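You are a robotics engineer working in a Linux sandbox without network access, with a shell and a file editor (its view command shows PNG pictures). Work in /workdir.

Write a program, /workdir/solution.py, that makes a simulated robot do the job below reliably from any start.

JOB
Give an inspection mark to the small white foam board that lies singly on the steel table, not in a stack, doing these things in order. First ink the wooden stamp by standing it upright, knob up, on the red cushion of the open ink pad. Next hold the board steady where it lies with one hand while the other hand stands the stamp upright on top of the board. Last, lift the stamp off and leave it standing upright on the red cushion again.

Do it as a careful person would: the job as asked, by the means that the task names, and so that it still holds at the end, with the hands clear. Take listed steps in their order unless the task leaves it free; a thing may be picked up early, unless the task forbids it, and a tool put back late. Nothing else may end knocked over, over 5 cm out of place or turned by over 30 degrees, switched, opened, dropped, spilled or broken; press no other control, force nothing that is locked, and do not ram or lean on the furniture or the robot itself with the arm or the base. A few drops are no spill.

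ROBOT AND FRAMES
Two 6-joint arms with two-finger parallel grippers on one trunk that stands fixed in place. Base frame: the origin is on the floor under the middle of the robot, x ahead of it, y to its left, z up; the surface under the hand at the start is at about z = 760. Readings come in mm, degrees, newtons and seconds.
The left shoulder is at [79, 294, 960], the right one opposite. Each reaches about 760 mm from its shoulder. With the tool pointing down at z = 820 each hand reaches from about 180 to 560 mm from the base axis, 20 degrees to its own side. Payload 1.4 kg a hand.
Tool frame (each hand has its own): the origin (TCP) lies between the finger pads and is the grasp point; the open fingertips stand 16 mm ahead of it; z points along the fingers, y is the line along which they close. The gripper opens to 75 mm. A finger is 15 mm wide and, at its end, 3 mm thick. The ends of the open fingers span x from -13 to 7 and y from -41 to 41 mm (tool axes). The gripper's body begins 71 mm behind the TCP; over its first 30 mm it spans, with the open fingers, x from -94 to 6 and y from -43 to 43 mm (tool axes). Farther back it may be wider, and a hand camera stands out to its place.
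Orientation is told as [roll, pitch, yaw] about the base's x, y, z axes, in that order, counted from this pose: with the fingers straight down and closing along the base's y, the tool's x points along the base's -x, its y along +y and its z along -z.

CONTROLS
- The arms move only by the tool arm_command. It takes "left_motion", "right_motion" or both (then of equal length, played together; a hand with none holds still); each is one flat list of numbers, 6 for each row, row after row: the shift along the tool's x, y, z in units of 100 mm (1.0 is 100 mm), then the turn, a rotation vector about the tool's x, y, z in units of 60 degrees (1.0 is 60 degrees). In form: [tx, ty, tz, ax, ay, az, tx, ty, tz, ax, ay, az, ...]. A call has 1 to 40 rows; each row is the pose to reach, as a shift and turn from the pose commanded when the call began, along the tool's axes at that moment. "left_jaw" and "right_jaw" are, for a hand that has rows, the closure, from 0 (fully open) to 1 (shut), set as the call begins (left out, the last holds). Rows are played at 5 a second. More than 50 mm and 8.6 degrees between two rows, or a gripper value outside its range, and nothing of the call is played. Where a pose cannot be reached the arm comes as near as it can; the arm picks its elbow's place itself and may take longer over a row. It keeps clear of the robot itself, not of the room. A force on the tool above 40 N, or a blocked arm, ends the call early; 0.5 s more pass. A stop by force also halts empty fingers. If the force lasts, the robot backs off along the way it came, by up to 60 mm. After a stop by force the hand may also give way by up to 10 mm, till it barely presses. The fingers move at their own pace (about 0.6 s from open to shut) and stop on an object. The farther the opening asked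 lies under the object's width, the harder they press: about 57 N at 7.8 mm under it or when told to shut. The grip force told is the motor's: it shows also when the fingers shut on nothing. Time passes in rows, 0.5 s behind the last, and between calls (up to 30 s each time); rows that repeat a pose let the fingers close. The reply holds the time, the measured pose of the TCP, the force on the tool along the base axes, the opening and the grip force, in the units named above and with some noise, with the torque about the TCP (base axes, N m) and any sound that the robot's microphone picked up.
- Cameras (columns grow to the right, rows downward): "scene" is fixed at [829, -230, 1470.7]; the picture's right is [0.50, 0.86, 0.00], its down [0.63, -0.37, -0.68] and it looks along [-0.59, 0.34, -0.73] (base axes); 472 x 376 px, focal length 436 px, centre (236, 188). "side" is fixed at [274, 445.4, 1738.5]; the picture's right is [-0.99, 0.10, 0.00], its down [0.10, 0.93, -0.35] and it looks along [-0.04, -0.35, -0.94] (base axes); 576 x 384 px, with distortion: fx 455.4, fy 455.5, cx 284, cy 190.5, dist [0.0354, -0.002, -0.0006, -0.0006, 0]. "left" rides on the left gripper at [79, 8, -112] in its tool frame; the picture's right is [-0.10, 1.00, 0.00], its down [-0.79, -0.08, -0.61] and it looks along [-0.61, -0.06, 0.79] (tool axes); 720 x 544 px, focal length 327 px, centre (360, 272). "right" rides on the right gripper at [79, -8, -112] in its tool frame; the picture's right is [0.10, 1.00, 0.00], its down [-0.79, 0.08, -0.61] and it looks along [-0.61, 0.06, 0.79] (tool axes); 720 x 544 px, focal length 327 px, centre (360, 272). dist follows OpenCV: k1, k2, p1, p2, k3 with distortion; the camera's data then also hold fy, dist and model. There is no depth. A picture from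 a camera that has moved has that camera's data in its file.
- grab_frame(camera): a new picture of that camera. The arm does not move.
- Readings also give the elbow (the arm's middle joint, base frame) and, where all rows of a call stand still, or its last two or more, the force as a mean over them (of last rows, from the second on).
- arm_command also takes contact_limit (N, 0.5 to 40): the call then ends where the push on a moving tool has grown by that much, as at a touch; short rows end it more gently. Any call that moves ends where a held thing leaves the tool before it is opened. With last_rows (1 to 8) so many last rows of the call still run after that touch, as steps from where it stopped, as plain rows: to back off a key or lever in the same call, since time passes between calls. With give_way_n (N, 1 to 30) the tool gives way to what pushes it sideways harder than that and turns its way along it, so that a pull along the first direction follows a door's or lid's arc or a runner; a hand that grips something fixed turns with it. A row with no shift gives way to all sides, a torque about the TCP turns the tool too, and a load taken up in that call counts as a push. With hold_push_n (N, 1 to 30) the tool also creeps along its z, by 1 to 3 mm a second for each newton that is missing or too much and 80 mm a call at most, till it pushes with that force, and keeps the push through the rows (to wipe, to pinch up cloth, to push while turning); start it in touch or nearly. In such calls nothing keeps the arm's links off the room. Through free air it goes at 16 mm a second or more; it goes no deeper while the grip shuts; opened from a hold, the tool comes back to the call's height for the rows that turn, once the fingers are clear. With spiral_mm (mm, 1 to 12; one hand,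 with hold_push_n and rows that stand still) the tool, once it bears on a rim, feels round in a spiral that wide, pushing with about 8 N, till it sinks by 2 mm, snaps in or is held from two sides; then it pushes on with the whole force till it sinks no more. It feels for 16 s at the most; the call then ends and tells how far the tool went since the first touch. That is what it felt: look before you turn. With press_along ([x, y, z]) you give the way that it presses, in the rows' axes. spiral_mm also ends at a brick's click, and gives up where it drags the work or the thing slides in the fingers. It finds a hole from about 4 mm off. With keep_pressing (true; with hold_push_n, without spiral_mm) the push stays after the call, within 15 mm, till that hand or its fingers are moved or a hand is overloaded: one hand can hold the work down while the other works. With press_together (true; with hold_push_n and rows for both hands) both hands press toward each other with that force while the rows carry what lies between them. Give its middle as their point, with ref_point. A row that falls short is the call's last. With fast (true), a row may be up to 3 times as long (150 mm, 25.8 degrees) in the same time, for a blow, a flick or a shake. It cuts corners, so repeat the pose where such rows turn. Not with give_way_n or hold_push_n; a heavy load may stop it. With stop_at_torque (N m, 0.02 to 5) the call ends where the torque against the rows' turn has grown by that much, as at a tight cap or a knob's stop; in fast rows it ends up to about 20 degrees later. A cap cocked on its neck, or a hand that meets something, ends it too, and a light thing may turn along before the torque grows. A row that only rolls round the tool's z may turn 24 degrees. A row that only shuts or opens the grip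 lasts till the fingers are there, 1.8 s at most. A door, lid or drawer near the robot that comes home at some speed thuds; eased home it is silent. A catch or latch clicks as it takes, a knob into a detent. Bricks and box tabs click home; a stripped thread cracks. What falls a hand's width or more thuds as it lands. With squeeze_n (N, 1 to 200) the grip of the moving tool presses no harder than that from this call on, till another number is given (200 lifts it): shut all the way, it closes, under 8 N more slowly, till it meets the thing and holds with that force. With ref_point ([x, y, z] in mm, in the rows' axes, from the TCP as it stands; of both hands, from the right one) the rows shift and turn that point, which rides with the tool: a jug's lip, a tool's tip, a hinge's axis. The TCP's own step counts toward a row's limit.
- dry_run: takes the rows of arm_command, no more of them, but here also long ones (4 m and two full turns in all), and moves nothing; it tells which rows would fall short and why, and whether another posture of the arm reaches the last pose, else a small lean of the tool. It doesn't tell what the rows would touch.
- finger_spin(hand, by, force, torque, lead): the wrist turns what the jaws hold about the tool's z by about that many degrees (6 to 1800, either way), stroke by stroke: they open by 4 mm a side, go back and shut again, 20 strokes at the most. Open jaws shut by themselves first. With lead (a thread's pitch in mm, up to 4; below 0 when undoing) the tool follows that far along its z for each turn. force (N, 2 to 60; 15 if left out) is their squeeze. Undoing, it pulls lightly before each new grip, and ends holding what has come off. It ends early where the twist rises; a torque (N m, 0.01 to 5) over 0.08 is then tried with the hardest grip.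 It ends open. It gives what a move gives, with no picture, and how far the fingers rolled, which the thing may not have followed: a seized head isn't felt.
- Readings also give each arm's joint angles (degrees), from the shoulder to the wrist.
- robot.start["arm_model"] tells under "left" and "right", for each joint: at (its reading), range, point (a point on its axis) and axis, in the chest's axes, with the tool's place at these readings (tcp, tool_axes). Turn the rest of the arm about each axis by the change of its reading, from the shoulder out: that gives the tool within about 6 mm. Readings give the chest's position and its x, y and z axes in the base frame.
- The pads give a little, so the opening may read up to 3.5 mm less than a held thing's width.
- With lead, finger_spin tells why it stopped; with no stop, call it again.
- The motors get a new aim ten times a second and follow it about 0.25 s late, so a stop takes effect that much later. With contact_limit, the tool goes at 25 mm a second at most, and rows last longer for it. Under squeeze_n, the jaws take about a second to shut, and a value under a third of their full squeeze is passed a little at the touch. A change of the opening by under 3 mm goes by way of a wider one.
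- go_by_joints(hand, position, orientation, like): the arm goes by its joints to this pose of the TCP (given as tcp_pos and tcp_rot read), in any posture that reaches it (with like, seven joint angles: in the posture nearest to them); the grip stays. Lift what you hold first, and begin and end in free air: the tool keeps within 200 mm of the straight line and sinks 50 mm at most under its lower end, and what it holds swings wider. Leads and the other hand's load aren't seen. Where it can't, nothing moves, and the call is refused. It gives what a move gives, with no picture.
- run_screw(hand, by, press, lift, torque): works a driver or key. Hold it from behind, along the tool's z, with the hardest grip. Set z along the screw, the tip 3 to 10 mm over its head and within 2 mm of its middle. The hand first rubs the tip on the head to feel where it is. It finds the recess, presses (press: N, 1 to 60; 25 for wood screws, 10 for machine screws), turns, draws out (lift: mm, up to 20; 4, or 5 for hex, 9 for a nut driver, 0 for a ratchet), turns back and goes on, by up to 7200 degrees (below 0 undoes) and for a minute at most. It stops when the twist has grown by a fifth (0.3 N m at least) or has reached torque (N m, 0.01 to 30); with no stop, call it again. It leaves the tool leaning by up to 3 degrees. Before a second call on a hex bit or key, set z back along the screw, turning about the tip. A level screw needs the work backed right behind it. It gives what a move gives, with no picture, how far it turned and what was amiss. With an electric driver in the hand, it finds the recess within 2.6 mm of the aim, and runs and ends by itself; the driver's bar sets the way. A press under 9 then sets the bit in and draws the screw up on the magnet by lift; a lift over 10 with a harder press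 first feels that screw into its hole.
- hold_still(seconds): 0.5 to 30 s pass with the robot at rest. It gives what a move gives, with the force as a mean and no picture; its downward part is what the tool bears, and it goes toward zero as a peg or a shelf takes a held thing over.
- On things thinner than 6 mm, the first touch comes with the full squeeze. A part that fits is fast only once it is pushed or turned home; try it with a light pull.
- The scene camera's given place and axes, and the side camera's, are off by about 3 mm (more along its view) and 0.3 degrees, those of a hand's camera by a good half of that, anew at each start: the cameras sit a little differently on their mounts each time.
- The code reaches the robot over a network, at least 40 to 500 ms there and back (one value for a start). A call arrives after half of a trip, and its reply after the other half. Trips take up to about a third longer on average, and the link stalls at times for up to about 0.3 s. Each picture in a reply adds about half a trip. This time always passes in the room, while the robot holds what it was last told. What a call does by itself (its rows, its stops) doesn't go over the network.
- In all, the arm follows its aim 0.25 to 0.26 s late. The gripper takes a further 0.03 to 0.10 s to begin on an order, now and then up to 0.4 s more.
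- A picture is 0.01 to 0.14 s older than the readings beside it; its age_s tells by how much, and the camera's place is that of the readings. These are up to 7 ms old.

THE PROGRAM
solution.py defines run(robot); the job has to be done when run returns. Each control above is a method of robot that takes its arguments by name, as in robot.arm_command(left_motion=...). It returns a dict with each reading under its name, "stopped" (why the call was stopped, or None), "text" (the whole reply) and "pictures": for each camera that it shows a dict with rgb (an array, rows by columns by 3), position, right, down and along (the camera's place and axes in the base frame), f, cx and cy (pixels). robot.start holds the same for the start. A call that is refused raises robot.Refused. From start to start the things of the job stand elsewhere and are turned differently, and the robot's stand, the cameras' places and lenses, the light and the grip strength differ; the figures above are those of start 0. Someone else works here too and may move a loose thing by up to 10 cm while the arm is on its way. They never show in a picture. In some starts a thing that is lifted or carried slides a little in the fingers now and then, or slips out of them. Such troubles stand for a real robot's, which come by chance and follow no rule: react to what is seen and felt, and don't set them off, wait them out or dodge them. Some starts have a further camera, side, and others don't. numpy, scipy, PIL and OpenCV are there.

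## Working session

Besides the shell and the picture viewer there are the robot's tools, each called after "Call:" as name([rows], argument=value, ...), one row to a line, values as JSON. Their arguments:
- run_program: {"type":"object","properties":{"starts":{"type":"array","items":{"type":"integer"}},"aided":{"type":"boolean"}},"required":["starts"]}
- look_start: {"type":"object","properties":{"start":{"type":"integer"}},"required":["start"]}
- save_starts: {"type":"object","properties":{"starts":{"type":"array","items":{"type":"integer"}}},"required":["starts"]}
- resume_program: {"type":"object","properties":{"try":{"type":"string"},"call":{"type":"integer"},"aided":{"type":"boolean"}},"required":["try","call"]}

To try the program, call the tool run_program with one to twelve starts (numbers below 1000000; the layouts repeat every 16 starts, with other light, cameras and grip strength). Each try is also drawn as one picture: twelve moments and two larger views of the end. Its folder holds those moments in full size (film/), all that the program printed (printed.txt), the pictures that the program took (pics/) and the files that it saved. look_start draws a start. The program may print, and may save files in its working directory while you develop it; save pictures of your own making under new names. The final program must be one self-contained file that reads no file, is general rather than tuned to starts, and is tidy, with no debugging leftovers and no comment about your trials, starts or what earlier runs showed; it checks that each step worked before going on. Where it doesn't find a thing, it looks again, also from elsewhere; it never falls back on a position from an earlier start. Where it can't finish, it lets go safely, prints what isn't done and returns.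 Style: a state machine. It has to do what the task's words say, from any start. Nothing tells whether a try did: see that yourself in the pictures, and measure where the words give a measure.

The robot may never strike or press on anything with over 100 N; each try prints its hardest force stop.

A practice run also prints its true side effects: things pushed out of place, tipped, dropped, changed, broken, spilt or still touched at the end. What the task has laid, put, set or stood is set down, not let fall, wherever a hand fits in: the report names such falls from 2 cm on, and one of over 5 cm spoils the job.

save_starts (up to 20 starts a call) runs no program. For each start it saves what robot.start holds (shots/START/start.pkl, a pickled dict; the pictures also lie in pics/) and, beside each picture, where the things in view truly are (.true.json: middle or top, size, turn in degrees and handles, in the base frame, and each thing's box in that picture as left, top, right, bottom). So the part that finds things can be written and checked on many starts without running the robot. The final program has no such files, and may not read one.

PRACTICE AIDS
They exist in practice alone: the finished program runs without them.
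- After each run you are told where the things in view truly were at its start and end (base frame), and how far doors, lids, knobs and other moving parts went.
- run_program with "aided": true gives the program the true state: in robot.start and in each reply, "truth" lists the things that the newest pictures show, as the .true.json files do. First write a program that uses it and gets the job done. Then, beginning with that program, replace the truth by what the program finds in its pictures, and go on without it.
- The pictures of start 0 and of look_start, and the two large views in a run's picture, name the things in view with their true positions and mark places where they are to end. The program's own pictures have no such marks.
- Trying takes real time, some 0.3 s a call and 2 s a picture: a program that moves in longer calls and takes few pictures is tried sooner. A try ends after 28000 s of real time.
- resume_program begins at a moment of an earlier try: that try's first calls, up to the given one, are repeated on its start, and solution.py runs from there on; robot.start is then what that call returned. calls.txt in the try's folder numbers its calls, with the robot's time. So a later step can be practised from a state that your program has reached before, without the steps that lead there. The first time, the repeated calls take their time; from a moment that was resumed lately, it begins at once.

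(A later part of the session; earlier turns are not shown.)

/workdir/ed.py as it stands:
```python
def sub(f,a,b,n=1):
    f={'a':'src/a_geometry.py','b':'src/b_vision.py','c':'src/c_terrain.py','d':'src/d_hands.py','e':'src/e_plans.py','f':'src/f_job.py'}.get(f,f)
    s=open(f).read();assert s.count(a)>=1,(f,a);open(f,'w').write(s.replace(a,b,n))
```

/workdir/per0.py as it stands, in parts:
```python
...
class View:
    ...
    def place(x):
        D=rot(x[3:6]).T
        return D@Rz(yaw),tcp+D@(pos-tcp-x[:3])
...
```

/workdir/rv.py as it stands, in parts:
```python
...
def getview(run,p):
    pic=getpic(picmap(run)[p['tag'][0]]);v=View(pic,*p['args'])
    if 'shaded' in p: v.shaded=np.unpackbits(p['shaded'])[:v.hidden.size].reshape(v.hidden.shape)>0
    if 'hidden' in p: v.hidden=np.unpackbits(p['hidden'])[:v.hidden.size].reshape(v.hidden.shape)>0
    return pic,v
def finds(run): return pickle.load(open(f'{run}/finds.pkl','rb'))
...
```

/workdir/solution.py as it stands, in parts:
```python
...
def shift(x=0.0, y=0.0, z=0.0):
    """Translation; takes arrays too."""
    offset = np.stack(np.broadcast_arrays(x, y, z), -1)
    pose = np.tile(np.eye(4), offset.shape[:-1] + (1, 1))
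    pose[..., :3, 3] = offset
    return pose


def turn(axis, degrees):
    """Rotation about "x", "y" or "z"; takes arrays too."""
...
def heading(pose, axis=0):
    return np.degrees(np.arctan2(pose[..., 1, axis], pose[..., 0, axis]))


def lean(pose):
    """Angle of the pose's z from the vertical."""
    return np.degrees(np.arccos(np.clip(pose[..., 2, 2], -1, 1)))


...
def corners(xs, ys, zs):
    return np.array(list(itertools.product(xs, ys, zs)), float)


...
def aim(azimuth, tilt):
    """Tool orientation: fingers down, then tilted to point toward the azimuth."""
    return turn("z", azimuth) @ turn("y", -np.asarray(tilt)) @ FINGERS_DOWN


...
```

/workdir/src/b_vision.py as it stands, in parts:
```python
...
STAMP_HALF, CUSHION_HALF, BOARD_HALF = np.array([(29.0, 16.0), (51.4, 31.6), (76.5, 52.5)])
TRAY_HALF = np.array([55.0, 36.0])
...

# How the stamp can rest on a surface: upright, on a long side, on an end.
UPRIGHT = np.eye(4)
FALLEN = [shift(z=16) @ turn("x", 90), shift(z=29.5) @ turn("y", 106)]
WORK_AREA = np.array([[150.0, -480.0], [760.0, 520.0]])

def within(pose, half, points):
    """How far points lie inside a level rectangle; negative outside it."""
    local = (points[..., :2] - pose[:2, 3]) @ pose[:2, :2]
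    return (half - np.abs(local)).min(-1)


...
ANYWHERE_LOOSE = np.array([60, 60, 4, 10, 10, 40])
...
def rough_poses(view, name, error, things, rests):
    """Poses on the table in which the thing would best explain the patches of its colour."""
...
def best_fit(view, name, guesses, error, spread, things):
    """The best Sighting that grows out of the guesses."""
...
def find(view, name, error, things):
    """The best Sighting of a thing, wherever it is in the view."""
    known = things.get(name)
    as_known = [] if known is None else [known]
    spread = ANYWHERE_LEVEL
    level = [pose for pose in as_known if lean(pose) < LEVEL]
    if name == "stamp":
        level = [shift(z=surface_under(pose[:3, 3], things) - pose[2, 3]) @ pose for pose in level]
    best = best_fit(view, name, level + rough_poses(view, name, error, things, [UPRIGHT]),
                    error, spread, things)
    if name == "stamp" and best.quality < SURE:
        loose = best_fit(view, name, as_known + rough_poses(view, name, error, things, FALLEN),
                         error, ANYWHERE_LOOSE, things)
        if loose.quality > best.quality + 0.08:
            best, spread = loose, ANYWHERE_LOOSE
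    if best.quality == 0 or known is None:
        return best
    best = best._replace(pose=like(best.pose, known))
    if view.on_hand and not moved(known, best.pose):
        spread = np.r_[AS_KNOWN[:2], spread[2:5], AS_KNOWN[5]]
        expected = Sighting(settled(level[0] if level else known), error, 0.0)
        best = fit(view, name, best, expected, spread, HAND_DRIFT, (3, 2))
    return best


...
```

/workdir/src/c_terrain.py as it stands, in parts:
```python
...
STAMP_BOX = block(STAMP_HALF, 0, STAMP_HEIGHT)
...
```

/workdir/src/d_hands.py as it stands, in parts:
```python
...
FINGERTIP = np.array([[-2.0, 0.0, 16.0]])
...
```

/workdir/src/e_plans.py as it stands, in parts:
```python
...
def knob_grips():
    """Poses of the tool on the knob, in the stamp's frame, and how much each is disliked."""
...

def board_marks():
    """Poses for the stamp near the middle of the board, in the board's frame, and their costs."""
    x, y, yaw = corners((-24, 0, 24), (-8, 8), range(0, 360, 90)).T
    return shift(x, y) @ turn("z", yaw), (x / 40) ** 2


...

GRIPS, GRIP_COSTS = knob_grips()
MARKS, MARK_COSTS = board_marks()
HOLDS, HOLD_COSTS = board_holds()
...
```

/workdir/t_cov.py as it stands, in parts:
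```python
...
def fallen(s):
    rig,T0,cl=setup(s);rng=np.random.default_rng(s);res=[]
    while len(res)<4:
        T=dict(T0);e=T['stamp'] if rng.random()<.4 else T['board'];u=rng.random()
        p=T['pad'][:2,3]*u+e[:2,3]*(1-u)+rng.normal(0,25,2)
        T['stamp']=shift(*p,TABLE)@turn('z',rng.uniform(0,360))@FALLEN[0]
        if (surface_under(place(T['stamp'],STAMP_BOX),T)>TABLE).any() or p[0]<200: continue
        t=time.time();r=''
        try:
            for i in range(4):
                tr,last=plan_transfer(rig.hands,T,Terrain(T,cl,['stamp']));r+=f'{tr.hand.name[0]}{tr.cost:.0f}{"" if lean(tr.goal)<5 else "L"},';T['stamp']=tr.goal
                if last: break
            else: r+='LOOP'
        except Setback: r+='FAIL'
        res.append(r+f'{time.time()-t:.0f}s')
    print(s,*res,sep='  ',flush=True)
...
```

View /workdir/view/m.png

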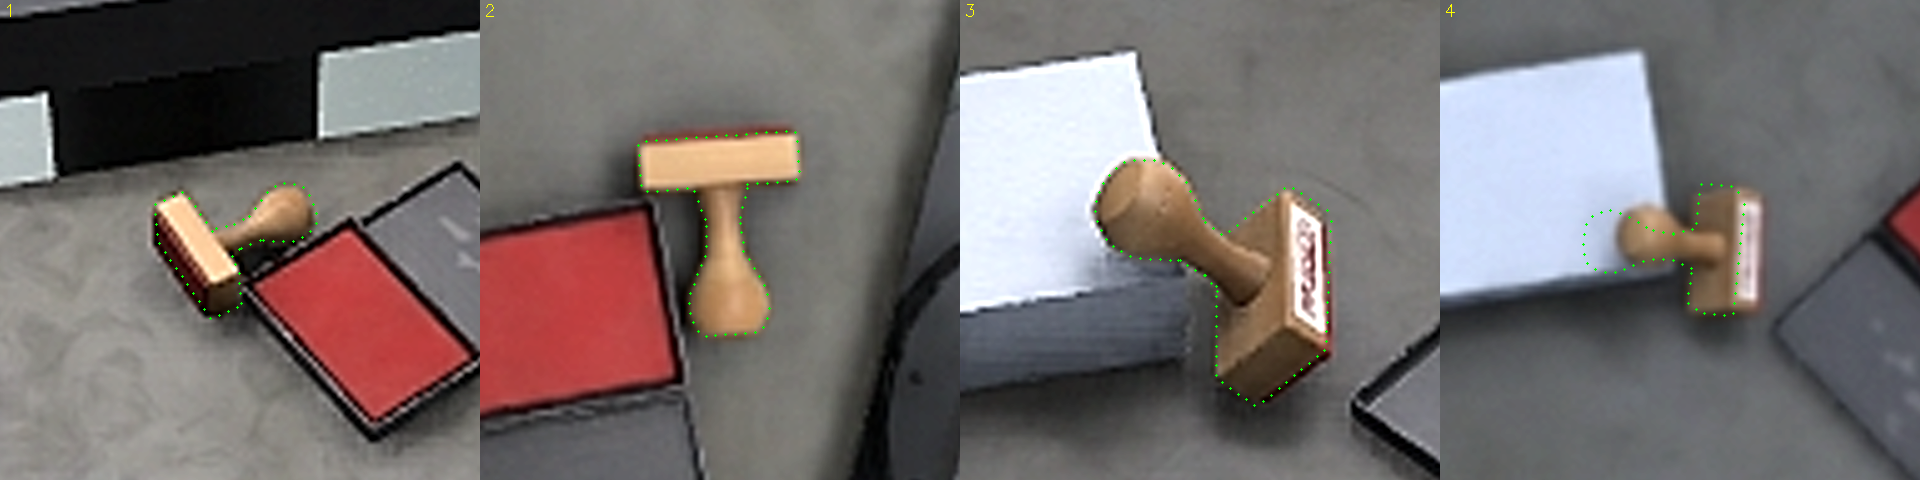

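```bash
cd /workdir && python - <<'EOF'
from ed import sub
sub('b','''# How the stamp can rest on a surface: upright, on a long side, on an end.
''','''# How the stamp can rest: upright, on a long side or on an end, or leaning on something.
''')
sub('b','''WORK_AREA = np.array''','''LEANING = [shift(z=12) @ turn("x", 35), shift(z=15) @ turn("x", 60),
           shift(z=18) @ turn("y", 40), shift(z=27) @ turn("y", 72)]
WORK_AREA = np.array''')
sub('b','''        loose = best_fit(view, name, as_known + rough_poses(view, name, error, things, FALLEN),
                         error, ANYWHERE_LOOSE, things)
''','''        guesses = as_known + rough_poses(view, name, error, things, FALLEN + LEANING)
        loose = best_fit(view, name, guesses, error, ANYWHERE_LOOSE, things)
''')
sub('e','''def board_marks():''','''def block_grips():
    """Poses of the tool across a corner of the block, to move a fallen stamp, and their costs."""
    x, y, slant, roll = corners((-1, 1), (-1, 1), range(-75, 76, 15), (0, 180)).T
    turns = aim(np.degrees(np.arctan2(-y, -x)) + slant, 90) @ turn("z", 90 + roll)
    return shift(20 * x, 4 * y, 11) @ turns @ shift(*-FINGERTIP[0]), np.full(len(x), 9.0)


def board_marks():''')
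sub('e','''GRIPS, GRIP_COSTS = knob_grips()
''','''GRIPS, GRIP_COSTS = map(np.concatenate, zip(knob_grips(), block_grips()))
''')
sub('t_cov.py',"p[0]<200: continue","p[0]<200 or min(-within(T[n],h,place(T['stamp'],STAMP_BOX)).max() for n,h in(('pad',TRAY_HALF),('board',BOARD_HALF)))>12: continue")
sub('t_cov.py',"while len(res)<4","while len(res)<3")
EOF
python - <<'EOF'
from rv import *
for run,cs in (('runs/018_start9',(24,25)),('runs/018_start13',(56,57))):
    ps=[[p for p in finds(run) if p['tag'][0]==c][0] for c in cs];vs=[getview(run,p)[1] for p in ps]
    for v in vs:
        t=time.time();s=find(v,'stamp',np.zeros(6),ps[0]['things']);print(run,round(s.quality,2),place(s.pose,np.array([[0,0,38.]]))[0],heading(s.pose).round(),lean(s.pose).round(),round(time.time()-t,1),ps[0]['truth']['stamp'])
EOF
time timeout 540 python t_cov.py fallen
```

```text
Traceback (most recent call last):
  File "<stdin>", line 1, in <module>
  File "/workdir/rv.py", line 1, in <module>
    from dev import *
  File "/workdir/dev.py", line 2, in <module>
    for f in sorted(glob.glob('/workdir/src/*.py')): exec(compile(open(f).read(),f,'exec'))
                                                     ~~~~^^^^^^^^^^^^^^^^^^^^^^^^^^^^^^^^^^
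  File "/workdir/src/e_plans.py", line 44, in <module>
    GRIPS, GRIP_COSTS = map(np.concatenate, zip(knob_grips(), block_grips()))
                                                              ~~~~~~~~~~~^^
  File "/workdir/src/e_plans.py", line 23, in block_grips
    x, y, slant, roll = corners((-1, 1), (-1, 1), range(-75, 76, 15), (0, 180)).T
                        ~~~~~~~^^^^^^^^^^^^^^^^^^^^^^^^^^^^^^^^^^^^^^^^^^^^^^^^
TypeError: corners() takes 3 positional arguments but 4 were given
Traceback (most recent call last):
  File "/workdir/t_cov.py", line 3, in <module>
    from t_plan import *
  File "/workdir/t_plan.py", line 1, in <module>
    from dev import *
  File "/workdir/dev.py", line 2, in <module>
    for f in sorted(glob.glob('/workdir/src/*.py')): exec(compile(open(f).read(),f,'exec'))
                                                     ~~~~^^^^^^^^^^^^^^^^^^^^^^^^^^^^^^^^^^
  File "/workdir/src/e_plans.py", line 44, in <module>
    GRIPS, GRIP_COSTS = map(np.concatenate, zip(knob_grips(), block_grips()))
                                                              ~~~~~~~~~~~^^
  File "/workdir/src/e_plans.py", line 23, in block_grips
    x, y, slant, roll = corners((-1, 1), (-1, 1), range(-75, 76, 15), (0, 180)).T
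                        ~~~~~~~^^^^^^^^^^^^^^^^^^^^^^^^^^^^^^^^^^^^^^^^^^^^^^^^
TypeError: corners() takes 3 positional arguments but 4 were given

real	0m0.792s
user	0m0.682s
sys	0m0.087s
```

```bash
cd /workdir && wc -l src/*.py && cat src/a_geometry.py
```

```text
  195 src/a_geometry.py
  489 src/b_vision.py
   58 src/c_terrain.py
  252 src/d_hands.py
  218 src/e_plans.py
  312 src/f_job.py
 1524 total
"""Ink the stamp, mark the single foam board while holding it, and leave the stamp on its pad.

The fixed cameras give a first plan of the table. Each grasp and each set-down is then steered
by the working hand's camera, by fitting the outlines of the things; the same fit tells how far
the hand truly lies from its readings. Poses are 4 x 4 matrices in the base frame, in mm; angles
are in degrees.
"""
import contextlib
import enum
import itertools
from collections import namedtuple

import cv2
import numpy as np
from scipy.spatial.distance import cdist
from scipy.spatial.transform import Rotation

HANDS = ("left", "right")
TABLE = 760.0


class Setback(Exception):
    """A step did not work; the hands are to be freed and the table looked at anew."""


# ---------------------------------------------------------------- poses

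def shift(x=0.0, y=0.0, z=0.0):
    """Translation; takes arrays too."""
    offset = np.stack(np.broadcast_arrays(x, y, z), -1)
    pose = np.tile(np.eye(4), offset.shape[:-1] + (1, 1))
    pose[..., :3, 3] = offset
    return pose


def turn(axis, degrees):
    """Rotation about "x", "y" or "z"; takes arrays too."""
    angle = np.radians(degrees)
    i, j = {"x": (1, 2), "y": (2, 0), "z": (0, 1)}[axis]
    pose = np.tile(np.eye(4), np.shape(angle) + (1, 1))
    pose[..., i, i] = pose[..., j, j] = np.cos(angle)
    pose[..., j, i] = np.sin(angle)
    pose[..., i, j] = -np.sin(angle)
    return pose


def nudged(pose, change):
    """The pose shifted by change[:3] and turned on the spot by the rotation vector change[3:]."""
    result = np.array(pose, float)
    result[..., :3, 3] += change[:3]
    result[..., :3, :3] = cv2.Rodrigues(np.radians(change[3:]))[0] @ result[..., :3, :3]
    return result


def difference(start, end):
    """The change that nudges start to end."""
    rotation = Rotation.from_matrix(end[:3, :3] @ start[:3, :3].T)
    return np.r_[end[:3, 3] - start[:3, 3], rotation.as_rotvec(degrees=True)]


def gap(start, end):
    """Distance and angle between two poses."""
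    change = difference(start, end)
    return np.linalg.norm(change[:3]), np.linalg.norm(change[3:])


def place(pose, points):
    """Points given in the pose's frame, in the frame that the pose is given in."""
    return points @ np.swapaxes(pose[..., :3, :3], -1, -2) + pose[..., None, :3, 3]


def heading(pose, axis=0):
    return np.degrees(np.arctan2(pose[..., 1, axis], pose[..., 0, axis]))


def lean(pose):
    """Angle of the pose's z from the vertical."""
    return np.degrees(np.arccos(np.clip(pose[..., 2, 2], -1, 1)))


def wrap(degrees, period=360.0):
    return (degrees + period / 2) % period - period / 2


def corners(xs, ys, zs):
    return np.array(list(itertools.product(xs, ys, zs)), float)


# ---------------------------------------------------------------- the arms

FINGERS_DOWN = turn("y", 180)
ARM_FOOT = {"left": (60.0, 300.0, 960.0), "right": (60.0, -300.0, 960.0)}
SHOULDER_OUT, UPPER_ARM, FOREARM, FOREARM_CRANK, WRIST = 20.0, 264.0, 252.24, 13.76, 74.0
WRIST_TO_TOOL = turn("y", 90) @ shift(44.0, 0.0, 166.3)
BEAM = np.array([[-130.0, -440.0, 790.0], [162.0, 440.0, 853.0]])   # the arms stand on it

# The joints, alike for both arms: swing, shoulder, elbow, wrist pitch, wrist yaw, roll.
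JOINT_LIMITS = np.array([[-130, -70, 32, -85, -75, -112], [130, 110, 170, 85, 75, 112]], float)
JOINT_EASE = np.array([[-90, -20, 60, -60, -30, -60], [90, 80, 150, 72, 30, 60]], float)
JOINT_STIFFNESS = np.array([80.0, 80.0, 80.0, 10.0, 10.0, 10.0])    # N m per radian
JOINT_DRAG = np.array([0.2, 0.5, 0.5, 0.3, 0.3, 0.25])              # lag that friction leaves
LAG_BUILD_UP = 2.5                                                  # per degree of travel


def aim(azimuth, tilt):
    """Tool orientation: fingers down, then tilted to point toward the azimuth."""
    return turn("z", azimuth) @ turn("y", -np.asarray(tilt)) @ FINGERS_DOWN


def joints_for(hand, tool):
    """Inverse kinematics for any array of poses; NaN where the arm is too short."""
    wrist = (tool @ np.linalg.inv(WRIST_TO_TOOL))
    x, y, z = np.moveaxis(wrist[..., :3, 3] - ARM_FOOT[hand], -1, 0)
    swing = np.degrees(np.arctan2(y, x))
    local = turn("z", -swing) @ wrist
    pitch = np.arctan2(-local[..., 2, 0], local[..., 0, 0])
    yaw = np.degrees(np.arcsin(np.clip(local[..., 1, 0], -1, 1)))
    roll = np.degrees(np.arctan2(-local[..., 1, 2], local[..., 1, 1]))
    out = np.hypot(x, y) - SHOULDER_OUT - WRIST * np.cos(pitch)
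    up = z + WRIST * np.sin(pitch)
    span = np.hypot(out, up)
    with np.errstate(invalid="ignore"):
        inner = np.arccos((UPPER_ARM ** 2 + FOREARM ** 2 - span ** 2) / (2 * UPPER_ARM * FOREARM))
        rise = np.arccos((UPPER_ARM ** 2 + span ** 2 - FOREARM ** 2) / (2 * UPPER_ARM * span))
    shoulder = 90 - np.degrees(np.arctan2(up, out) + rise)
    elbow = 180 + FOREARM_CRANK - np.degrees(inner)
    bend = wrap(np.degrees(pitch) - shoulder - elbow + 90)
    return np.stack([swing, shoulder, elbow, bend, yaw, roll], -1)


def links_at(hand, joints):
    """Forward kinematics: frames of the upper arm, the forearm, the wrist and the tool."""
    swing, shoulder, elbow, bend, yaw, roll = np.moveaxis(joints, -1, 0)
    upper = shift(*ARM_FOOT[hand]) @ turn("z", swing) @ shift(SHOULDER_OUT) @ turn("y", shoulder)
    fore = upper @ shift(z=UPPER_ARM) @ turn("y", elbow - 90 - FOREARM_CRANK)
    wrist = fore @ shift(FOREARM) @ turn("y", bend + FOREARM_CRANK)
    tool = wrist @ shift(WRIST) @ turn("z", yaw) @ turn("x", roll) @ WRIST_TO_TOOL
    return upper, fore, wrist, tool


def tool_at(hand, joints):
    return links_at(hand, joints)[3]


def strain(joints):
    """0 for an easy posture, rising toward the joints' limits, infinite beyond them."""
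    over = np.maximum((joints - JOINT_EASE[1]) / (JOINT_LIMITS[1] - JOINT_EASE[1]),
                      (joints - JOINT_EASE[0]) / (JOINT_LIMITS[0] - JOINT_EASE[0]))
    return np.where((over <= 1).all(-1), (over.clip(0) ** 2).sum(-1), np.inf)


def hand_balls(opening):
    """Balls (x, y, z, radius) in the tool frame that enclose the hand and its camera."""
    finger = [(-2, 1, 10, 6), (-3, 2, 0, 10), (-6, 4, -15, 13), (-10, 8, -33, 17),
              (-32, 8, -40, 15), (-8, 15, -55, 18), (-42, 15, -58, 17), (-76, 15, -58, 17)]
    balls = [(x, side * (opening / 2 + y), z, r) for x, y, z, r in finger for side in (-1, 1)]
    balls += [(x, y, -76, 20) for x in (-12, -44, -76) for y in (-28, 0, 28)]
    balls += [(-44, 0, z, 33) for z in (-105, -135, -165, -190)]
    balls += [(0, 0, -116, 12), (25, 0, -118, 12), (52, 0, -120, 12), (87, 0, -122, 22)]
    return np.array(balls, float)


UPPER_BALLS = np.array([(0, 0, z, 48) for z in (70, 135, 200, 264)], float)
FORE_BALLS = np.array([(x, 0, 25 - x / 10, 45) for x in (40, 95, 150, 205)], float)
WRIST_BALLS = np.array([(0, 0, 0, 46), (42, 0, 40, 30), (55, 0, 72, 36), (76, 0, 55, 36),
                        (76, 0, 78, 36)], float)
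UPPER_BALL_COUNT = len(UPPER_BALLS)
ARM_BALL_COUNT = len(UPPER_BALLS) + len(FORE_BALLS) + len(WRIST_BALLS)


def arm_balls(hand, joints, opening):
    """Centres (..., n, 3) and radii (n) of balls that enclose the whole arm."""
    groups = (UPPER_BALLS, FORE_BALLS, WRIST_BALLS, hand_balls(opening))
    centres = [place(frame, group[:, :3]) for frame, group in zip(links_at(hand, joints), groups)]
    return np.concatenate(centres, -2), np.concatenate([group[:, 3] for group in groups])


def room_between(these, those):
    """Least distance of each posture in these (centres, radii) from all balls in those."""
    centres, radii = these
    others = those[0].reshape(-1, 3)
    other_radii = np.resize(those[1], len(others))
    nearest = (cdist(centres.reshape(-1, 3), others) - other_radii).min(1)
    return (nearest.reshape(centres.shape[:-1]) - radii).min(-1)


def room_to_beam(centres, radii):
    outside = np.maximum(BEAM[0] - centres, centres - BEAM[1]).clip(0)
    return (np.linalg.norm(outside, axis=-1) - radii).min(-1)


def beam_shadow(camera):
    """The x up to which the beam hides the table from a camera at that place."""
    x, z = camera[..., 0], camera[..., 2]
    return x + (BEAM[1, 0] - x).clip(0) * (z - TABLE) / (z - BEAM[1, 2]).clip(1) - (x - BEAM[1, 0]).clip(0)
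```

```bash
cd /workdir && cat src/b_vision.py
```

```text
# ---------------------------------------------------------------- the things
# The stamp's origin is the middle of its foot, the pad's that of its cushion, the board's that
# of its top. Their x runs along their long side.

STAMP_HALF, CUSHION_HALF, BOARD_HALF = np.array([(29.0, 16.0), (51.4, 31.6), (76.5, 52.5)])
TRAY_HALF = np.array([55.0, 36.0])
STAMP_HEIGHT, KNOB_HEIGHT, KNOB_WIDTH = 77.0, 66.0, 30.0
CUSHION_TOP, BOARD_TOP = TABLE + 14.0, TABLE + 34.0
KNOB = shift(z=KNOB_HEIGHT)


def block(half, low, high):
    return corners((-half[0], half[0]), (-half[1], half[1]), (low, high))


def turned_part(*profile):
    angles = np.linspace(0, 2 * np.pi, 28, endpoint=False)
    return np.array([(r * np.cos(a), r * np.sin(a), z) for z, r in profile for a in angles])


STAMP_PARTS = [
    np.vstack([block(STAMP_HALF - (0, 1), 5.5, 21), block(STAMP_HALF - (1, 0), 5.5, 21),
               block(STAMP_HALF - 1, 4.5, 22)]),
    turned_part((22, 10.3), (35.5, 6.2)),
    turned_part((35.5, 6.2), (47, 7)),
    turned_part((47, 7), (61, 14.1), (67, 15), (71.5, 14), (77, 11.1))]
LABEL_HALF, LABEL_TOP = 25.0, 20.0          # a label covers most of one long side of its block
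BOARD_FACE, BOARD_BODY = block(BOARD_HALF - 0.5, 0, 0), block(BOARD_HALF - 0.5, -34, 0)
CUSHION_FACE = block(CUSHION_HALF, 0, 0)

# face: convex parts that show the thing's colour; body: those that may; inside and outside:
# points that should and should not show it.
Shape = namedtuple("Shape", "face body inside outside")


def flat_shape(half, face, body):
    steps = np.linspace(-0.92, 0.92, 7)
    ring = [(x, y, 0) for x in steps * half[0] for y in (-half[1] - 7, half[1] + 7)]
    ring += [(x, y, 0) for y in steps * half[1] for x in (-half[0] - 7, half[0] + 7)]
    return Shape([face], [body], corners(steps * half[0], steps * half[1], (0,)), np.array(ring))


SHAPES = {
    "stamp": Shape(STAMP_PARTS, STAMP_PARTS,
                   np.vstack([corners((-26, -13, 0, 13, 26), (-13, 0, 13), (8, 20)),
                              corners((-8, 8), (-8, 8), (60, 66, 73)),
                              corners((0,), (0,), (30, 36, 42, 48, 54))]), np.empty((0, 3))),
    "pad": flat_shape(CUSHION_HALF, CUSHION_FACE, CUSHION_FACE),
    "board": flat_shape(BOARD_HALF, BOARD_FACE, BOARD_BODY),
    # Pressed, the board's top is no brighter than its sides, so only its far edges are clear.
    "pressed board": flat_shape(BOARD_HALF, BOARD_BODY, BOARD_BODY)}

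# How the stamp can rest: upright, on a long side or on an end, or leaning on something.
UPRIGHT = np.eye(4)
FALLEN = [shift(z=16) @ turn("x", 90), shift(z=29.5) @ turn("y", 106)]
LEANING = [shift(z=12) @ turn("x", 35), shift(z=15) @ turn("x", 60),
           shift(z=18) @ turn("y", 40), shift(z=27) @ turn("y", 72)]
WORK_AREA = np.array([[150.0, -480.0], [760.0, 520.0]])


def within(pose, half, points):
    """How far points lie inside a level rectangle; negative outside it."""
    local = (points[..., :2] - pose[:2, 3]) @ pose[:2, :2]
    return (half - np.abs(local)).min(-1)


def surface_under(points, things):
    """Height of what the stamp would rest on at these points."""
    height = np.full(points.shape[:-1], TABLE)
    for name, half, top in (("pad", TRAY_HALF, CUSHION_TOP), ("board", BOARD_HALF, BOARD_TOP)):
        if name in things:
            height = np.where(within(things[name], half, points) > 0, top, height)
    return height


# ---------------------------------------------------------------- seeing

Sighting = namedtuple("Sighting", "pose error quality")

# Standard deviations: shifts in mm, then turns in degrees.
ANYWHERE_LEVEL = np.array([60, 60, 0.5, 0.5, 0.5, 40])
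ANYWHERE_LOOSE = np.array([60, 60, 4, 10, 10, 40])
AS_KNOWN = np.array([4, 4, 0.5, 0.5, 0.5, 2])
IN_FINGERS = np.array([6, 6, 6, 10, 10, 10])
EXACT = np.full(6, 0.01)
HAND_SLANT = np.array([0.01, 0.01, 3, 3, 3, 0.01])
HAND_DRIFT = np.array([3, 3, 3, 2.5, 2.5, 2.5])
HAND_STRAY = np.array([6, 6, 3, 1, 1, 1])

HAND_ERROR_MAX = np.array([30, 30, 16, 10, 10, 15])
CAMERAS_DIFFER = np.array([30, 30, 3, 3, 3, 15])
LEVEL = 5.0                             # lean under which a thing counts as level
SURE, LIKELY, FAINT = 0.88, 0.72, 0.55  # qualities of a Sighting


def camera_pose(picture):
    pose = np.eye(4)
    for column, key in enumerate(("right", "down", "along", "position")):
        pose[:3, column] = picture[key]
    pose[:3, :3] = Rotation.from_matrix(pose[:3, :3]).as_matrix()
    return pose


class View:
    """One picture: its geometry, and where it shows wood, red cushion and white foam.

    For a hand camera, mount is its pose in the tool frame, and error is the change that nudges
    the tool's pose as read to its true pose.
    """

    def __init__(self, picture, grey=None, mount=None, opening=0.0):
        self.on_hand = mount is not None
        self.mount = mount if self.on_hand else np.eye(4)
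        self.tool = camera_pose(picture) @ np.linalg.inv(self.mount)
        self.focal = np.array([picture["f"], picture.get("fy") or picture["f"]], float)
        self.centre = np.array([picture["cx"], picture["cy"]], float) - 0.5
        self.distortion = np.array(picture.get("dist", np.zeros(5)), float)
        image = cv2.GaussianBlur(np.asarray(picture["rgb"], np.float32), (0, 0), 0.7)
        self.size = np.array(image.shape[1::-1])
        self.hidden = np.zeros(image.shape[:2], bool)
        if self.on_hand:
            self.hidden = self.silhouette(self._gripper(opening), self.tool, np.zeros(6))
        self.shaded = self.hidden.copy()
        self.grey = self._table_colour(image) if grey is None else grey
        red, green, blue = cv2.split(image / self.grey.astype(np.float32))
        warm, yellow = np.log((red + 0.05) / (green + 0.05)), np.log((green + 0.05) / (blue + 0.05))
        foam = (green > 1.35) & (warm + yellow < -0.04) & (warm + yellow > -0.35)
        self.masks = {
            "stamp": (warm > 0.1) & (warm < 0.62) & (yellow > 0.1) & (warm + yellow > 0.3),
            "pad": (warm > 0.62) & (yellow < 0.25) & (red > 0.35),
            "board": bright_part(foam, blue) if self.on_hand else foam,
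            "pressed board": ~grown(~grown(foam, 2), 2)}
        self.signals = {"stamp": red - blue - (red - green - 1.6 * (green - blue)).clip(0),
                        "pad": red - green - 1.2 * (green - blue).clip(0),
                        "board": blue / 2, "pressed board": blue / 2}
        self.not_table = (green > 1.6) | (np.hypot(warm, yellow) > 0.17)

    @staticmethod
    def _gripper(opening):
        inner = opening / 2
        finger = np.vstack([corners((-5, 2), (inner, inner + 3), (16,)),
                            corners((-40, 6), (inner, inner + 31), (-52,))])
        body = corners((-94, 6), (-inner - 33, inner + 33), (-52, -100))
        return [finger, finger * (1, -1, 1), body, corners((-74, -6), (-45, 45), (-60, -140))]

    def _table_colour(self, image):
        table = corners(np.arange(220, 650, 12), np.arange(-400, 400, 12), (TABLE,))
        pixels = self.project(table, np.zeros(6))
        column, row = pixels[self.shows(pixels)].round().astype(int).T
        return np.median(image[row, column], 0)

    def project(self, points, error):
        camera = nudged(self.tool, error) @ self.mount
        local = (points - camera[:3, 3]) @ camera[:3, :3]
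        flat = local[..., :2] / np.maximum(local[..., 2:], 5.0)
        if self.distortion.any():
            k1, k2, p1, p2, k3 = self.distortion
            x, y = np.moveaxis(flat.clip(-2, 2), -1, 0)
            square = x * x + y * y
            radial = 1 + square * (k1 + square * (k2 + square * k3))
            flat = np.stack([x * radial + 2 * p1 * x * y + p2 * (square + 2 * x * x),
                             y * radial + 2 * p2 * x * y + p1 * (square + 2 * y * y)], -1)
        return flat * self.focal + self.centre

    def point_at(self, pixel, height, error):
        """Where the pixel's ray comes down to that height, and how far away; None if never."""
        camera = nudged(self.tool, error) @ self.mount
        ray = camera[:3, :3] @ np.r_[(pixel - self.centre) / self.focal, 1]
        depth = (height - camera[2, 3]) / min(ray[2], -1e-6)
        return (camera[:3, 3] + depth * ray, depth) if 0 < depth < 2500 else None

    def sample(self, image, pixels):
        column, row = np.moveaxis(pixels.clip(0, self.size - 1).round().astype(int), -1, 0)
        return image[row, column]

    def shows(self, pixels):
        return ((pixels > 3) & (pixels < self.size - 4)).all(-1) & ~self.sample(self.hidden, pixels)

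    def silhouette(self, parts, pose, error):
        mask = np.zeros(self.size[::-1], np.uint8)
        for part in parts:
            pixels = self.project(place(pose, part), error).clip(-8000, 8000)
            cv2.fillConvexPoly(mask, cv2.convexHull((pixels * 8).astype(np.int32)), 1, shift=3)
        return mask > 0

    def shade(self, centres, radii, error):
        """Note that these balls may stand between the camera and the table."""
        camera = nudged(self.tool, error) @ self.mount
        depths = (centres - camera[:3, 3]) @ camera[:3, 2]
        mask = self.shaded.astype(np.uint8)
        for pixel, radius, depth in zip(self.project(centres, error), radii, depths):
            if depth > 2 * radius and (np.abs(pixel - self.centre) < self.size).all():
                cv2.circle(mask, pixel.astype(int), int(self.focal[0] * radius / depth), 1, -1)
        self.shaded = mask > 0

    def hide_beam(self, error):
        """Note where the robot's beam stands before the table."""
        camera = nudged(self.tool, error) @ self.mount
        to_edge = BEAM[1] + (5, 0, 0) - camera[:3, 3]
        normal = np.array([to_edge[2], 0, -to_edge[0]]) @ camera[:3, :3]
        x, y = ((np.arange(size) - centre) / focal
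                for size, centre, focal in zip(self.size, self.centre, self.focal))
        behind, falling = (a * x + b * y[:, None] + c > 0 for a, b, c in (normal, -camera[2, :3]))
        self.hidden |= behind & falling
        self.shaded |= self.hidden

    def covered(self, name):
        """Pixels that tell nothing about this thing, since something stands before it."""
        return self.hidden if name == "stamp" else self.shaded | grown(self.masks["stamp"], 3)


def grown(mask, pixels):
    kernel = cv2.getStructuringElement(cv2.MORPH_ELLIPSE, (2 * pixels + 1, 2 * pixels + 1))
    return cv2.dilate(mask.astype(np.uint8), kernel) > 0


def bright_part(mask, brightness):
    """Of each patch in the mask, the part that is nearly as bright as its brightest."""
    count, labels = cv2.connectedComponents(mask.astype(np.uint8))
    levels = np.zeros(count, np.float32)
    np.maximum.at(levels, labels[mask], cv2.blur(brightness * mask, (15, 15))[mask])
    return mask & (brightness > 0.72 * levels[labels])


def outline(view, parts, pose, error):
    """Points along the outline of convex parts, from z = 0 up in their frame, and its normals."""
    rims = []
    for part in parts:
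        pixels = view.project(place(pose, part), error)
        hull = cv2.convexHull(pixels.astype(np.float32), returnPoints=False)[:, 0]
        sides = np.roll(pixels[hull], -1, 0) - pixels[hull]
        lengths = np.linalg.norm(sides, axis=1) + 1e-9
        rims.append((part[hull], pixels[hull], sides[:, ::-1] * (1, -1) / lengths[:, None], lengths))
    spacing = max(2.0, sum(rim[3].sum() for rim in rims) / 250)
    points, normals = [], []
    for rim in rims:
        vertices, _, outward, lengths = rim
        starts = np.r_[0, np.cumsum(lengths)]
        along = np.arange(spacing / 2, starts[-1], spacing)
        side = np.searchsorted(starts, along) - 1
        share = ((along - starts[side]) / lengths[side])[:, None]
        samples = vertices[side] * (1 - share) + np.roll(vertices, -1, 0)[side] * share
        beside = view.project(place(pose, samples), error) + 1.5 * outward[side]
        free = samples[:, 2] > -1
        for other in rims:
            if other is not rim:
                free &= ((beside[:, None] - other[1]) * other[2]).sum(-1).max(1) > 0
        points.append(samples[free])
        normals.append(outward[side][free])
    return np.vstack(points), np.vstack(normals)


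def find_edges(view, name, pixels, normals, reach):
    """For each pixel, the spot along its normal where the thing's colour ends, if there is one."""
    offsets = np.arange(-reach - 3, reach + 3.1, 0.5)
    lines = (pixels[:, None] + normals[:, None] * offsets[:, None]).astype(np.float32)
    signal = cv2.remap(view.signals[name], lines, None, cv2.INTER_LINEAR,
                       borderMode=cv2.BORDER_REPLICATE)
    inside = view.sample(view.masks[name], lines)
    offsets = offsets[6:-6]
    drop = signal[:, 4:-8] - signal[:, 8:-4]
    inner_edge = inside[:, 12:] * (0.4 if name == "board" else 0.9)
    score = drop * inside[:, :-12] * (1 - inner_edge) * np.exp(-0.5 * (offsets / (reach + 1)) ** 2)
    rows, best = np.arange(len(pixels)), score.argmax(1).clip(1, len(offsets) - 2)
    before, peak, after = (drop[rows, best + step] for step in (-1, 0, 1))
    fine = ((before - after) / np.minimum(2 * (before - 2 * peak + after), -1e-6)).clip(-1, 1)
    edges = pixels + normals * (offsets[best] + fine / 2)[:, None]
    return edges, (score[rows, best] > 0.03) & view.shows(edges)


def by_label(name, points):
    """Whether points of a thing's outline lie where the stamp's label may hide its wood."""
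    x, y, z = np.abs(points).T
    return (name == "stamp") & (x < LABEL_HALF + 1) & (y > STAMP_HALF[1] - 2) & (z < LABEL_TOP)


def label_side(view, pose, error):
    """The pixels of the stamp's long side that faces the camera."""
    camera = np.linalg.inv(pose) @ nudged(view.tool, error) @ view.mount
    side = corners((-LABEL_HALF, LABEL_HALF), np.clip([camera[1, 3]], -16, 16), (3, LABEL_TOP))
    return view.silhouette([side], pose, error) & (abs(camera[1, 3]) > STAMP_HALF[1])


def fit(view, name, start, expected, spread, error_spread, reaches=(14, 10, 7, 5, 3, 2, 2)):
    """Fit a thing's pose and the hand's error to the edges; start and expected are Sightings."""
    shape, pose, error = SHAPES[name], start.pose, start.error
    covered = view.covered(name)
    stiffness = 1 / np.r_[spread, error_spread] ** 2
    for reach in reaches:
        points, normals = outline(view, shape.face, pose, error)
        if len(points) < 10:
            return Sighting(pose, error, 0.0)

        def pixels(change):
            return view.project(place(nudged(pose, change[:6]), points), error + change[6:])

        now = pixels(np.zeros(12))
        edges, found = find_edges(view, name, now, normals, reach)
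        found &= ~view.sample(covered, edges + 2 * normals) & ~(by_label(name, points) & (reach > 2))
        slopes = np.array([((pixels(0.01 * step) - now) * normals).sum(1) / 0.01
                           for step in np.eye(12)]).T
        misses = ((edges - now) * normals).sum(1)
        pull = np.r_[difference(pose, expected.pose), expected.error - error] * stiffness
        change = np.zeros(12)
        for _ in range(4):
            weights = 0.4 * found / (1 + ((misses - slopes @ change) / (0.25 * reach)) ** 2)
            change = np.linalg.solve(slopes.T @ (slopes * weights[:, None]) + np.diag(stiffness),
                                     slopes.T @ (weights * misses) + pull)
        pose, error = nudged(pose, change[:6]), error + change[6:]
    return Sighting(pose, error, fit_quality(view, name, pose, error))


def fit_quality(view, name, pose, error):
    """1 where colour fills the outline, stops at it and the whole is in view; down to 0."""
    shape, mask, covered = SHAPES[name], view.masks[name], view.covered(name)
    points, normals = outline(view, shape.face, pose, error)
    if len(points) < 10:
        return 0.0
    pixels = view.project(place(pose, points), error)
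    seen = view.shows(pixels) & ~view.sample(covered, pixels + 2 * normals)
    edges, found = find_edges(view, name, pixels, normals, 4)
    slack = 1.2 if name != "board" else 1.2 + len(points) / 150
    found &= np.linalg.norm(edges - pixels, axis=1) < slack
    telling = seen & (found | ~by_label(name, points))
    face = view.silhouette(shape.face, pose, error) & ~covered
    if name == "stamp":
        face &= mask | ~label_side(view, pose, error)
    if telling.sum() < 10 or not face.any():
        return 0.0
    body = grown(view.silhouette(shape.body, pose, error), 2)
    ring = grown(body, 4) & ~body & ~covered
    spill = mask[ring].mean() if ring.any() else 1.0
    agreement = (found[telling].mean() + mask[face].mean()) / 2
    return max(0.0, agreement - 1.5 * spill - 0.3 * (1 - seen.mean()))


def rough_poses(view, name, error, things, rests):
    """Poses on the table in which the thing would best explain the patches of its colour."""
    shape, mask = SHAPES[name], view.masks[name]
    evidence = np.where(view.covered(name), 0.0, mask * 2.0 - 1)
    evidence = np.pad(evidence[1:-1, 1:-1], 1).astype(np.float32)
    evidence = cv2.GaussianBlur(evidence, (0, 0), 3.0 if view.on_hand else 1.0)
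    heights = {"stamp": (TABLE, CUSHION_TOP, BOARD_TOP), "pad": (CUSHION_TOP,),
               "board": (BOARD_TOP,)}[name]
    size = np.ptp(shape.inside, axis=0).max()
    steps = np.linspace(-0.3, 0.3, 9) * size
    _, _, stats, middles = cv2.connectedComponentsWithStats(grown(mask, 1).astype(np.uint8))
    patches = [i for i in 1 + np.argsort(-stats[1:, cv2.CC_STAT_AREA])[:12]]
    ranked = []
    for patch, height, rest in itertools.product(patches, heights, rests):
        middle = place(rest, shape.inside).mean(0)
        hit = view.point_at(middles[patch], height + middle[2], error)
        if hit is None or (hit[0][:2] < WORK_AREA[0]).any() or (hit[0][:2] > WORK_AREA[1]).any():
            continue
        if not 0.05 < stats[patch, cv2.CC_STAT_AREA] / (size * view.focal[0] / hit[1]) ** 2 < 4:
            continue
        x, y, yaw = corners(steps, steps, range(0, 180 if rest is UPRIGHT else 360, 12)).T
        poses = (shift(hit[0][0] + x, hit[0][1] + y, height) @ turn("z", yaw)
                 @ shift(-middle[0], -middle[1]) @ rest)
        score = view.sample(evidence, view.project(place(poses, shape.inside), error)).mean(1)
        if len(shape.outside):
            around = view.sample(evidence, view.project(place(poses, shape.outside), error))
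            score -= around.clip(0).mean(1)
        if name == "stamp":
            below = surface_under(place(poses, np.array([(0.0, 0.0, 20.0)]))[:, 0], things)
            score[below != height] = -1
        for _ in range(2):
            best = score.argmax()
            ranked.append((score[best], len(ranked), poses[best]))
            score[np.abs(wrap(yaw - yaw[best], 180 if rest is UPRIGHT else 360)) < 30] = -1
    return [pose for score, _, pose in sorted(ranked, reverse=True)[:2 + 2 * len(rests)] if score > 0]


def better(*sightings):
    return max(sightings, key=lambda sighting: sighting.quality)


def best_fit(view, name, guesses, error, spread, things):
    """The best Sighting that grows out of the guesses."""
    best = Sighting(None, error, 0.0)
    for guess in guesses:
        start = Sighting(guess, error, 0.0)
        if view.on_hand:
            sighting = fit(view, name, start, start, spread, HAND_SLANT)
        else:
            sighting = fit(view, name, start, start, spread, EXACT, (5, 4, 3, 2, 2))
        doubt = max((np.abs(sighting.error) / HAND_ERROR_MAX).max() - 1, 0)
        if name == "stamp" and lean(sighting.pose) < LEVEL:
            foot = sighting.pose[:3, 3]
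            doubt += 0.1 * (abs(foot[2] - surface_under(foot, things)) > 7)
        best = better(best, sighting._replace(quality=sighting.quality - doubt))
        if best.quality > SURE:
            break
    return best


def find(view, name, error, things):
    """The best Sighting of a thing, wherever it is in the view."""
    known = things.get(name)
    as_known = [] if known is None else [known]
    spread = ANYWHERE_LEVEL
    level = [pose for pose in as_known if lean(pose) < LEVEL]
    if name == "stamp":
        level = [shift(z=surface_under(pose[:3, 3], things) - pose[2, 3]) @ pose for pose in level]
    best = best_fit(view, name, level + rough_poses(view, name, error, things, [UPRIGHT]),
                    error, spread, things)
    if name == "stamp" and best.quality < SURE:
        guesses = as_known + rough_poses(view, name, error, things, FALLEN + LEANING)
        loose = best_fit(view, name, guesses, error, ANYWHERE_LOOSE, things)
        if loose.quality > best.quality + 0.08:
            best, spread = loose, ANYWHERE_LOOSE
    if best.quality == 0 or known is None:
        return best
    best = best._replace(pose=like(best.pose, known))
    if view.on_hand and not moved(known, best.pose):
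        spread = np.r_[AS_KNOWN[:2], spread[2:5], AS_KNOWN[5]]
        expected = Sighting(settled(level[0] if level else known), error, 0.0)
        best = fit(view, name, best, expected, spread, HAND_DRIFT, (3, 2))
    return best


def find_fixed(views, names, things):
    """Sightings of the named things by the fixed cameras, the mean of those that agree."""
    sightings = {name: [] for name in names}
    for view in views:
        in_this_view = dict(things)
        for name in names:
            sightings[name].append(find(view, name, np.zeros(6), in_this_view))
            if sightings[name][-1].quality >= FAINT:
                in_this_view[name] = settled(sightings[name][-1].pose)
    for name, seen in sightings.items():
        best = better(*seen)
        changes = [difference(best.pose, like(sighting.pose, best.pose))
                   for sighting in seen if sighting.quality >= LIKELY]
        changes = [change for change in changes if (np.abs(change) < CAMERAS_DIFFER).all()]
        if changes:
            best = best._replace(pose=nudged(best.pose, np.mean(changes, 0)))
        sightings[name] = best
    return sightings


def find_held(view, expected, error):
    """The Sighting of the stamp near its expected pose, where it may have swung or slid."""
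    tool = nudged(view.tool, error)
    about_knob = expected @ KNOB
    best = Sighting(None, error, 0.0)
    for slide, swing in itertools.product((0, 10), (0, 15, -15, 32, -32, 50, -50)):
        guess = nudged(about_knob, np.r_[0, 0, -slide, swing * tool[:3, 1]]) @ np.linalg.inv(KNOB)
        start = Sighting(guess, error, 0.0)
        sighting = fit(view, "stamp", start, start, IN_FINGERS, EXACT)
        if sighting.quality > best.quality + 0.04:
            best = sighting
        if best.quality > 0.8:
            break
    return best


def error_by_pressed_board(view, top, error):
    """The hand's error as the pressed board shows it, or else as it was."""
    start = Sighting(top, error, 0.0)
    sighting = fit(view, "pressed board", start, start, EXACT, HAND_STRAY, (40, 28, 20, 14, 9, 6, 4))
    return sighting.error if (np.abs(sighting.error - error) < 5 * HAND_STRAY).all() else error


def foam_around(view, foot, error):
    """Whether the view shows the board all round the stamp's foot at that pose."""
    steps = np.linspace(-1, 1, 21)
    pixels = view.project(place(foot, corners(*np.outer(STAMP_HALF + 3, steps), (0,))), error)
    pixels = pixels[view.shows(pixels) & ~view.sample(view.covered("board"), pixels)]
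    return len(pixels) < 20 or view.sample(view.masks["pressed board"], pixels).mean() > 0.8


def moved(before, now):
    if now is None:
        return True
    distance, angle = gap(before, like(now, before))
    return distance > 22 or angle > 12


def like(pose, other):
    """Of a thing's two poses that look alike, the one nearer to other."""
    return pose if np.sum(pose[:3, :2] * other[:3, :2]) >= 0 else pose @ turn("z", 180)


def settled(pose):
    """The pose made level, if it nearly is."""
    return shift(*pose[:3, 3]) @ turn("z", heading(pose)) if lean(pose) < LEVEL else pose
```

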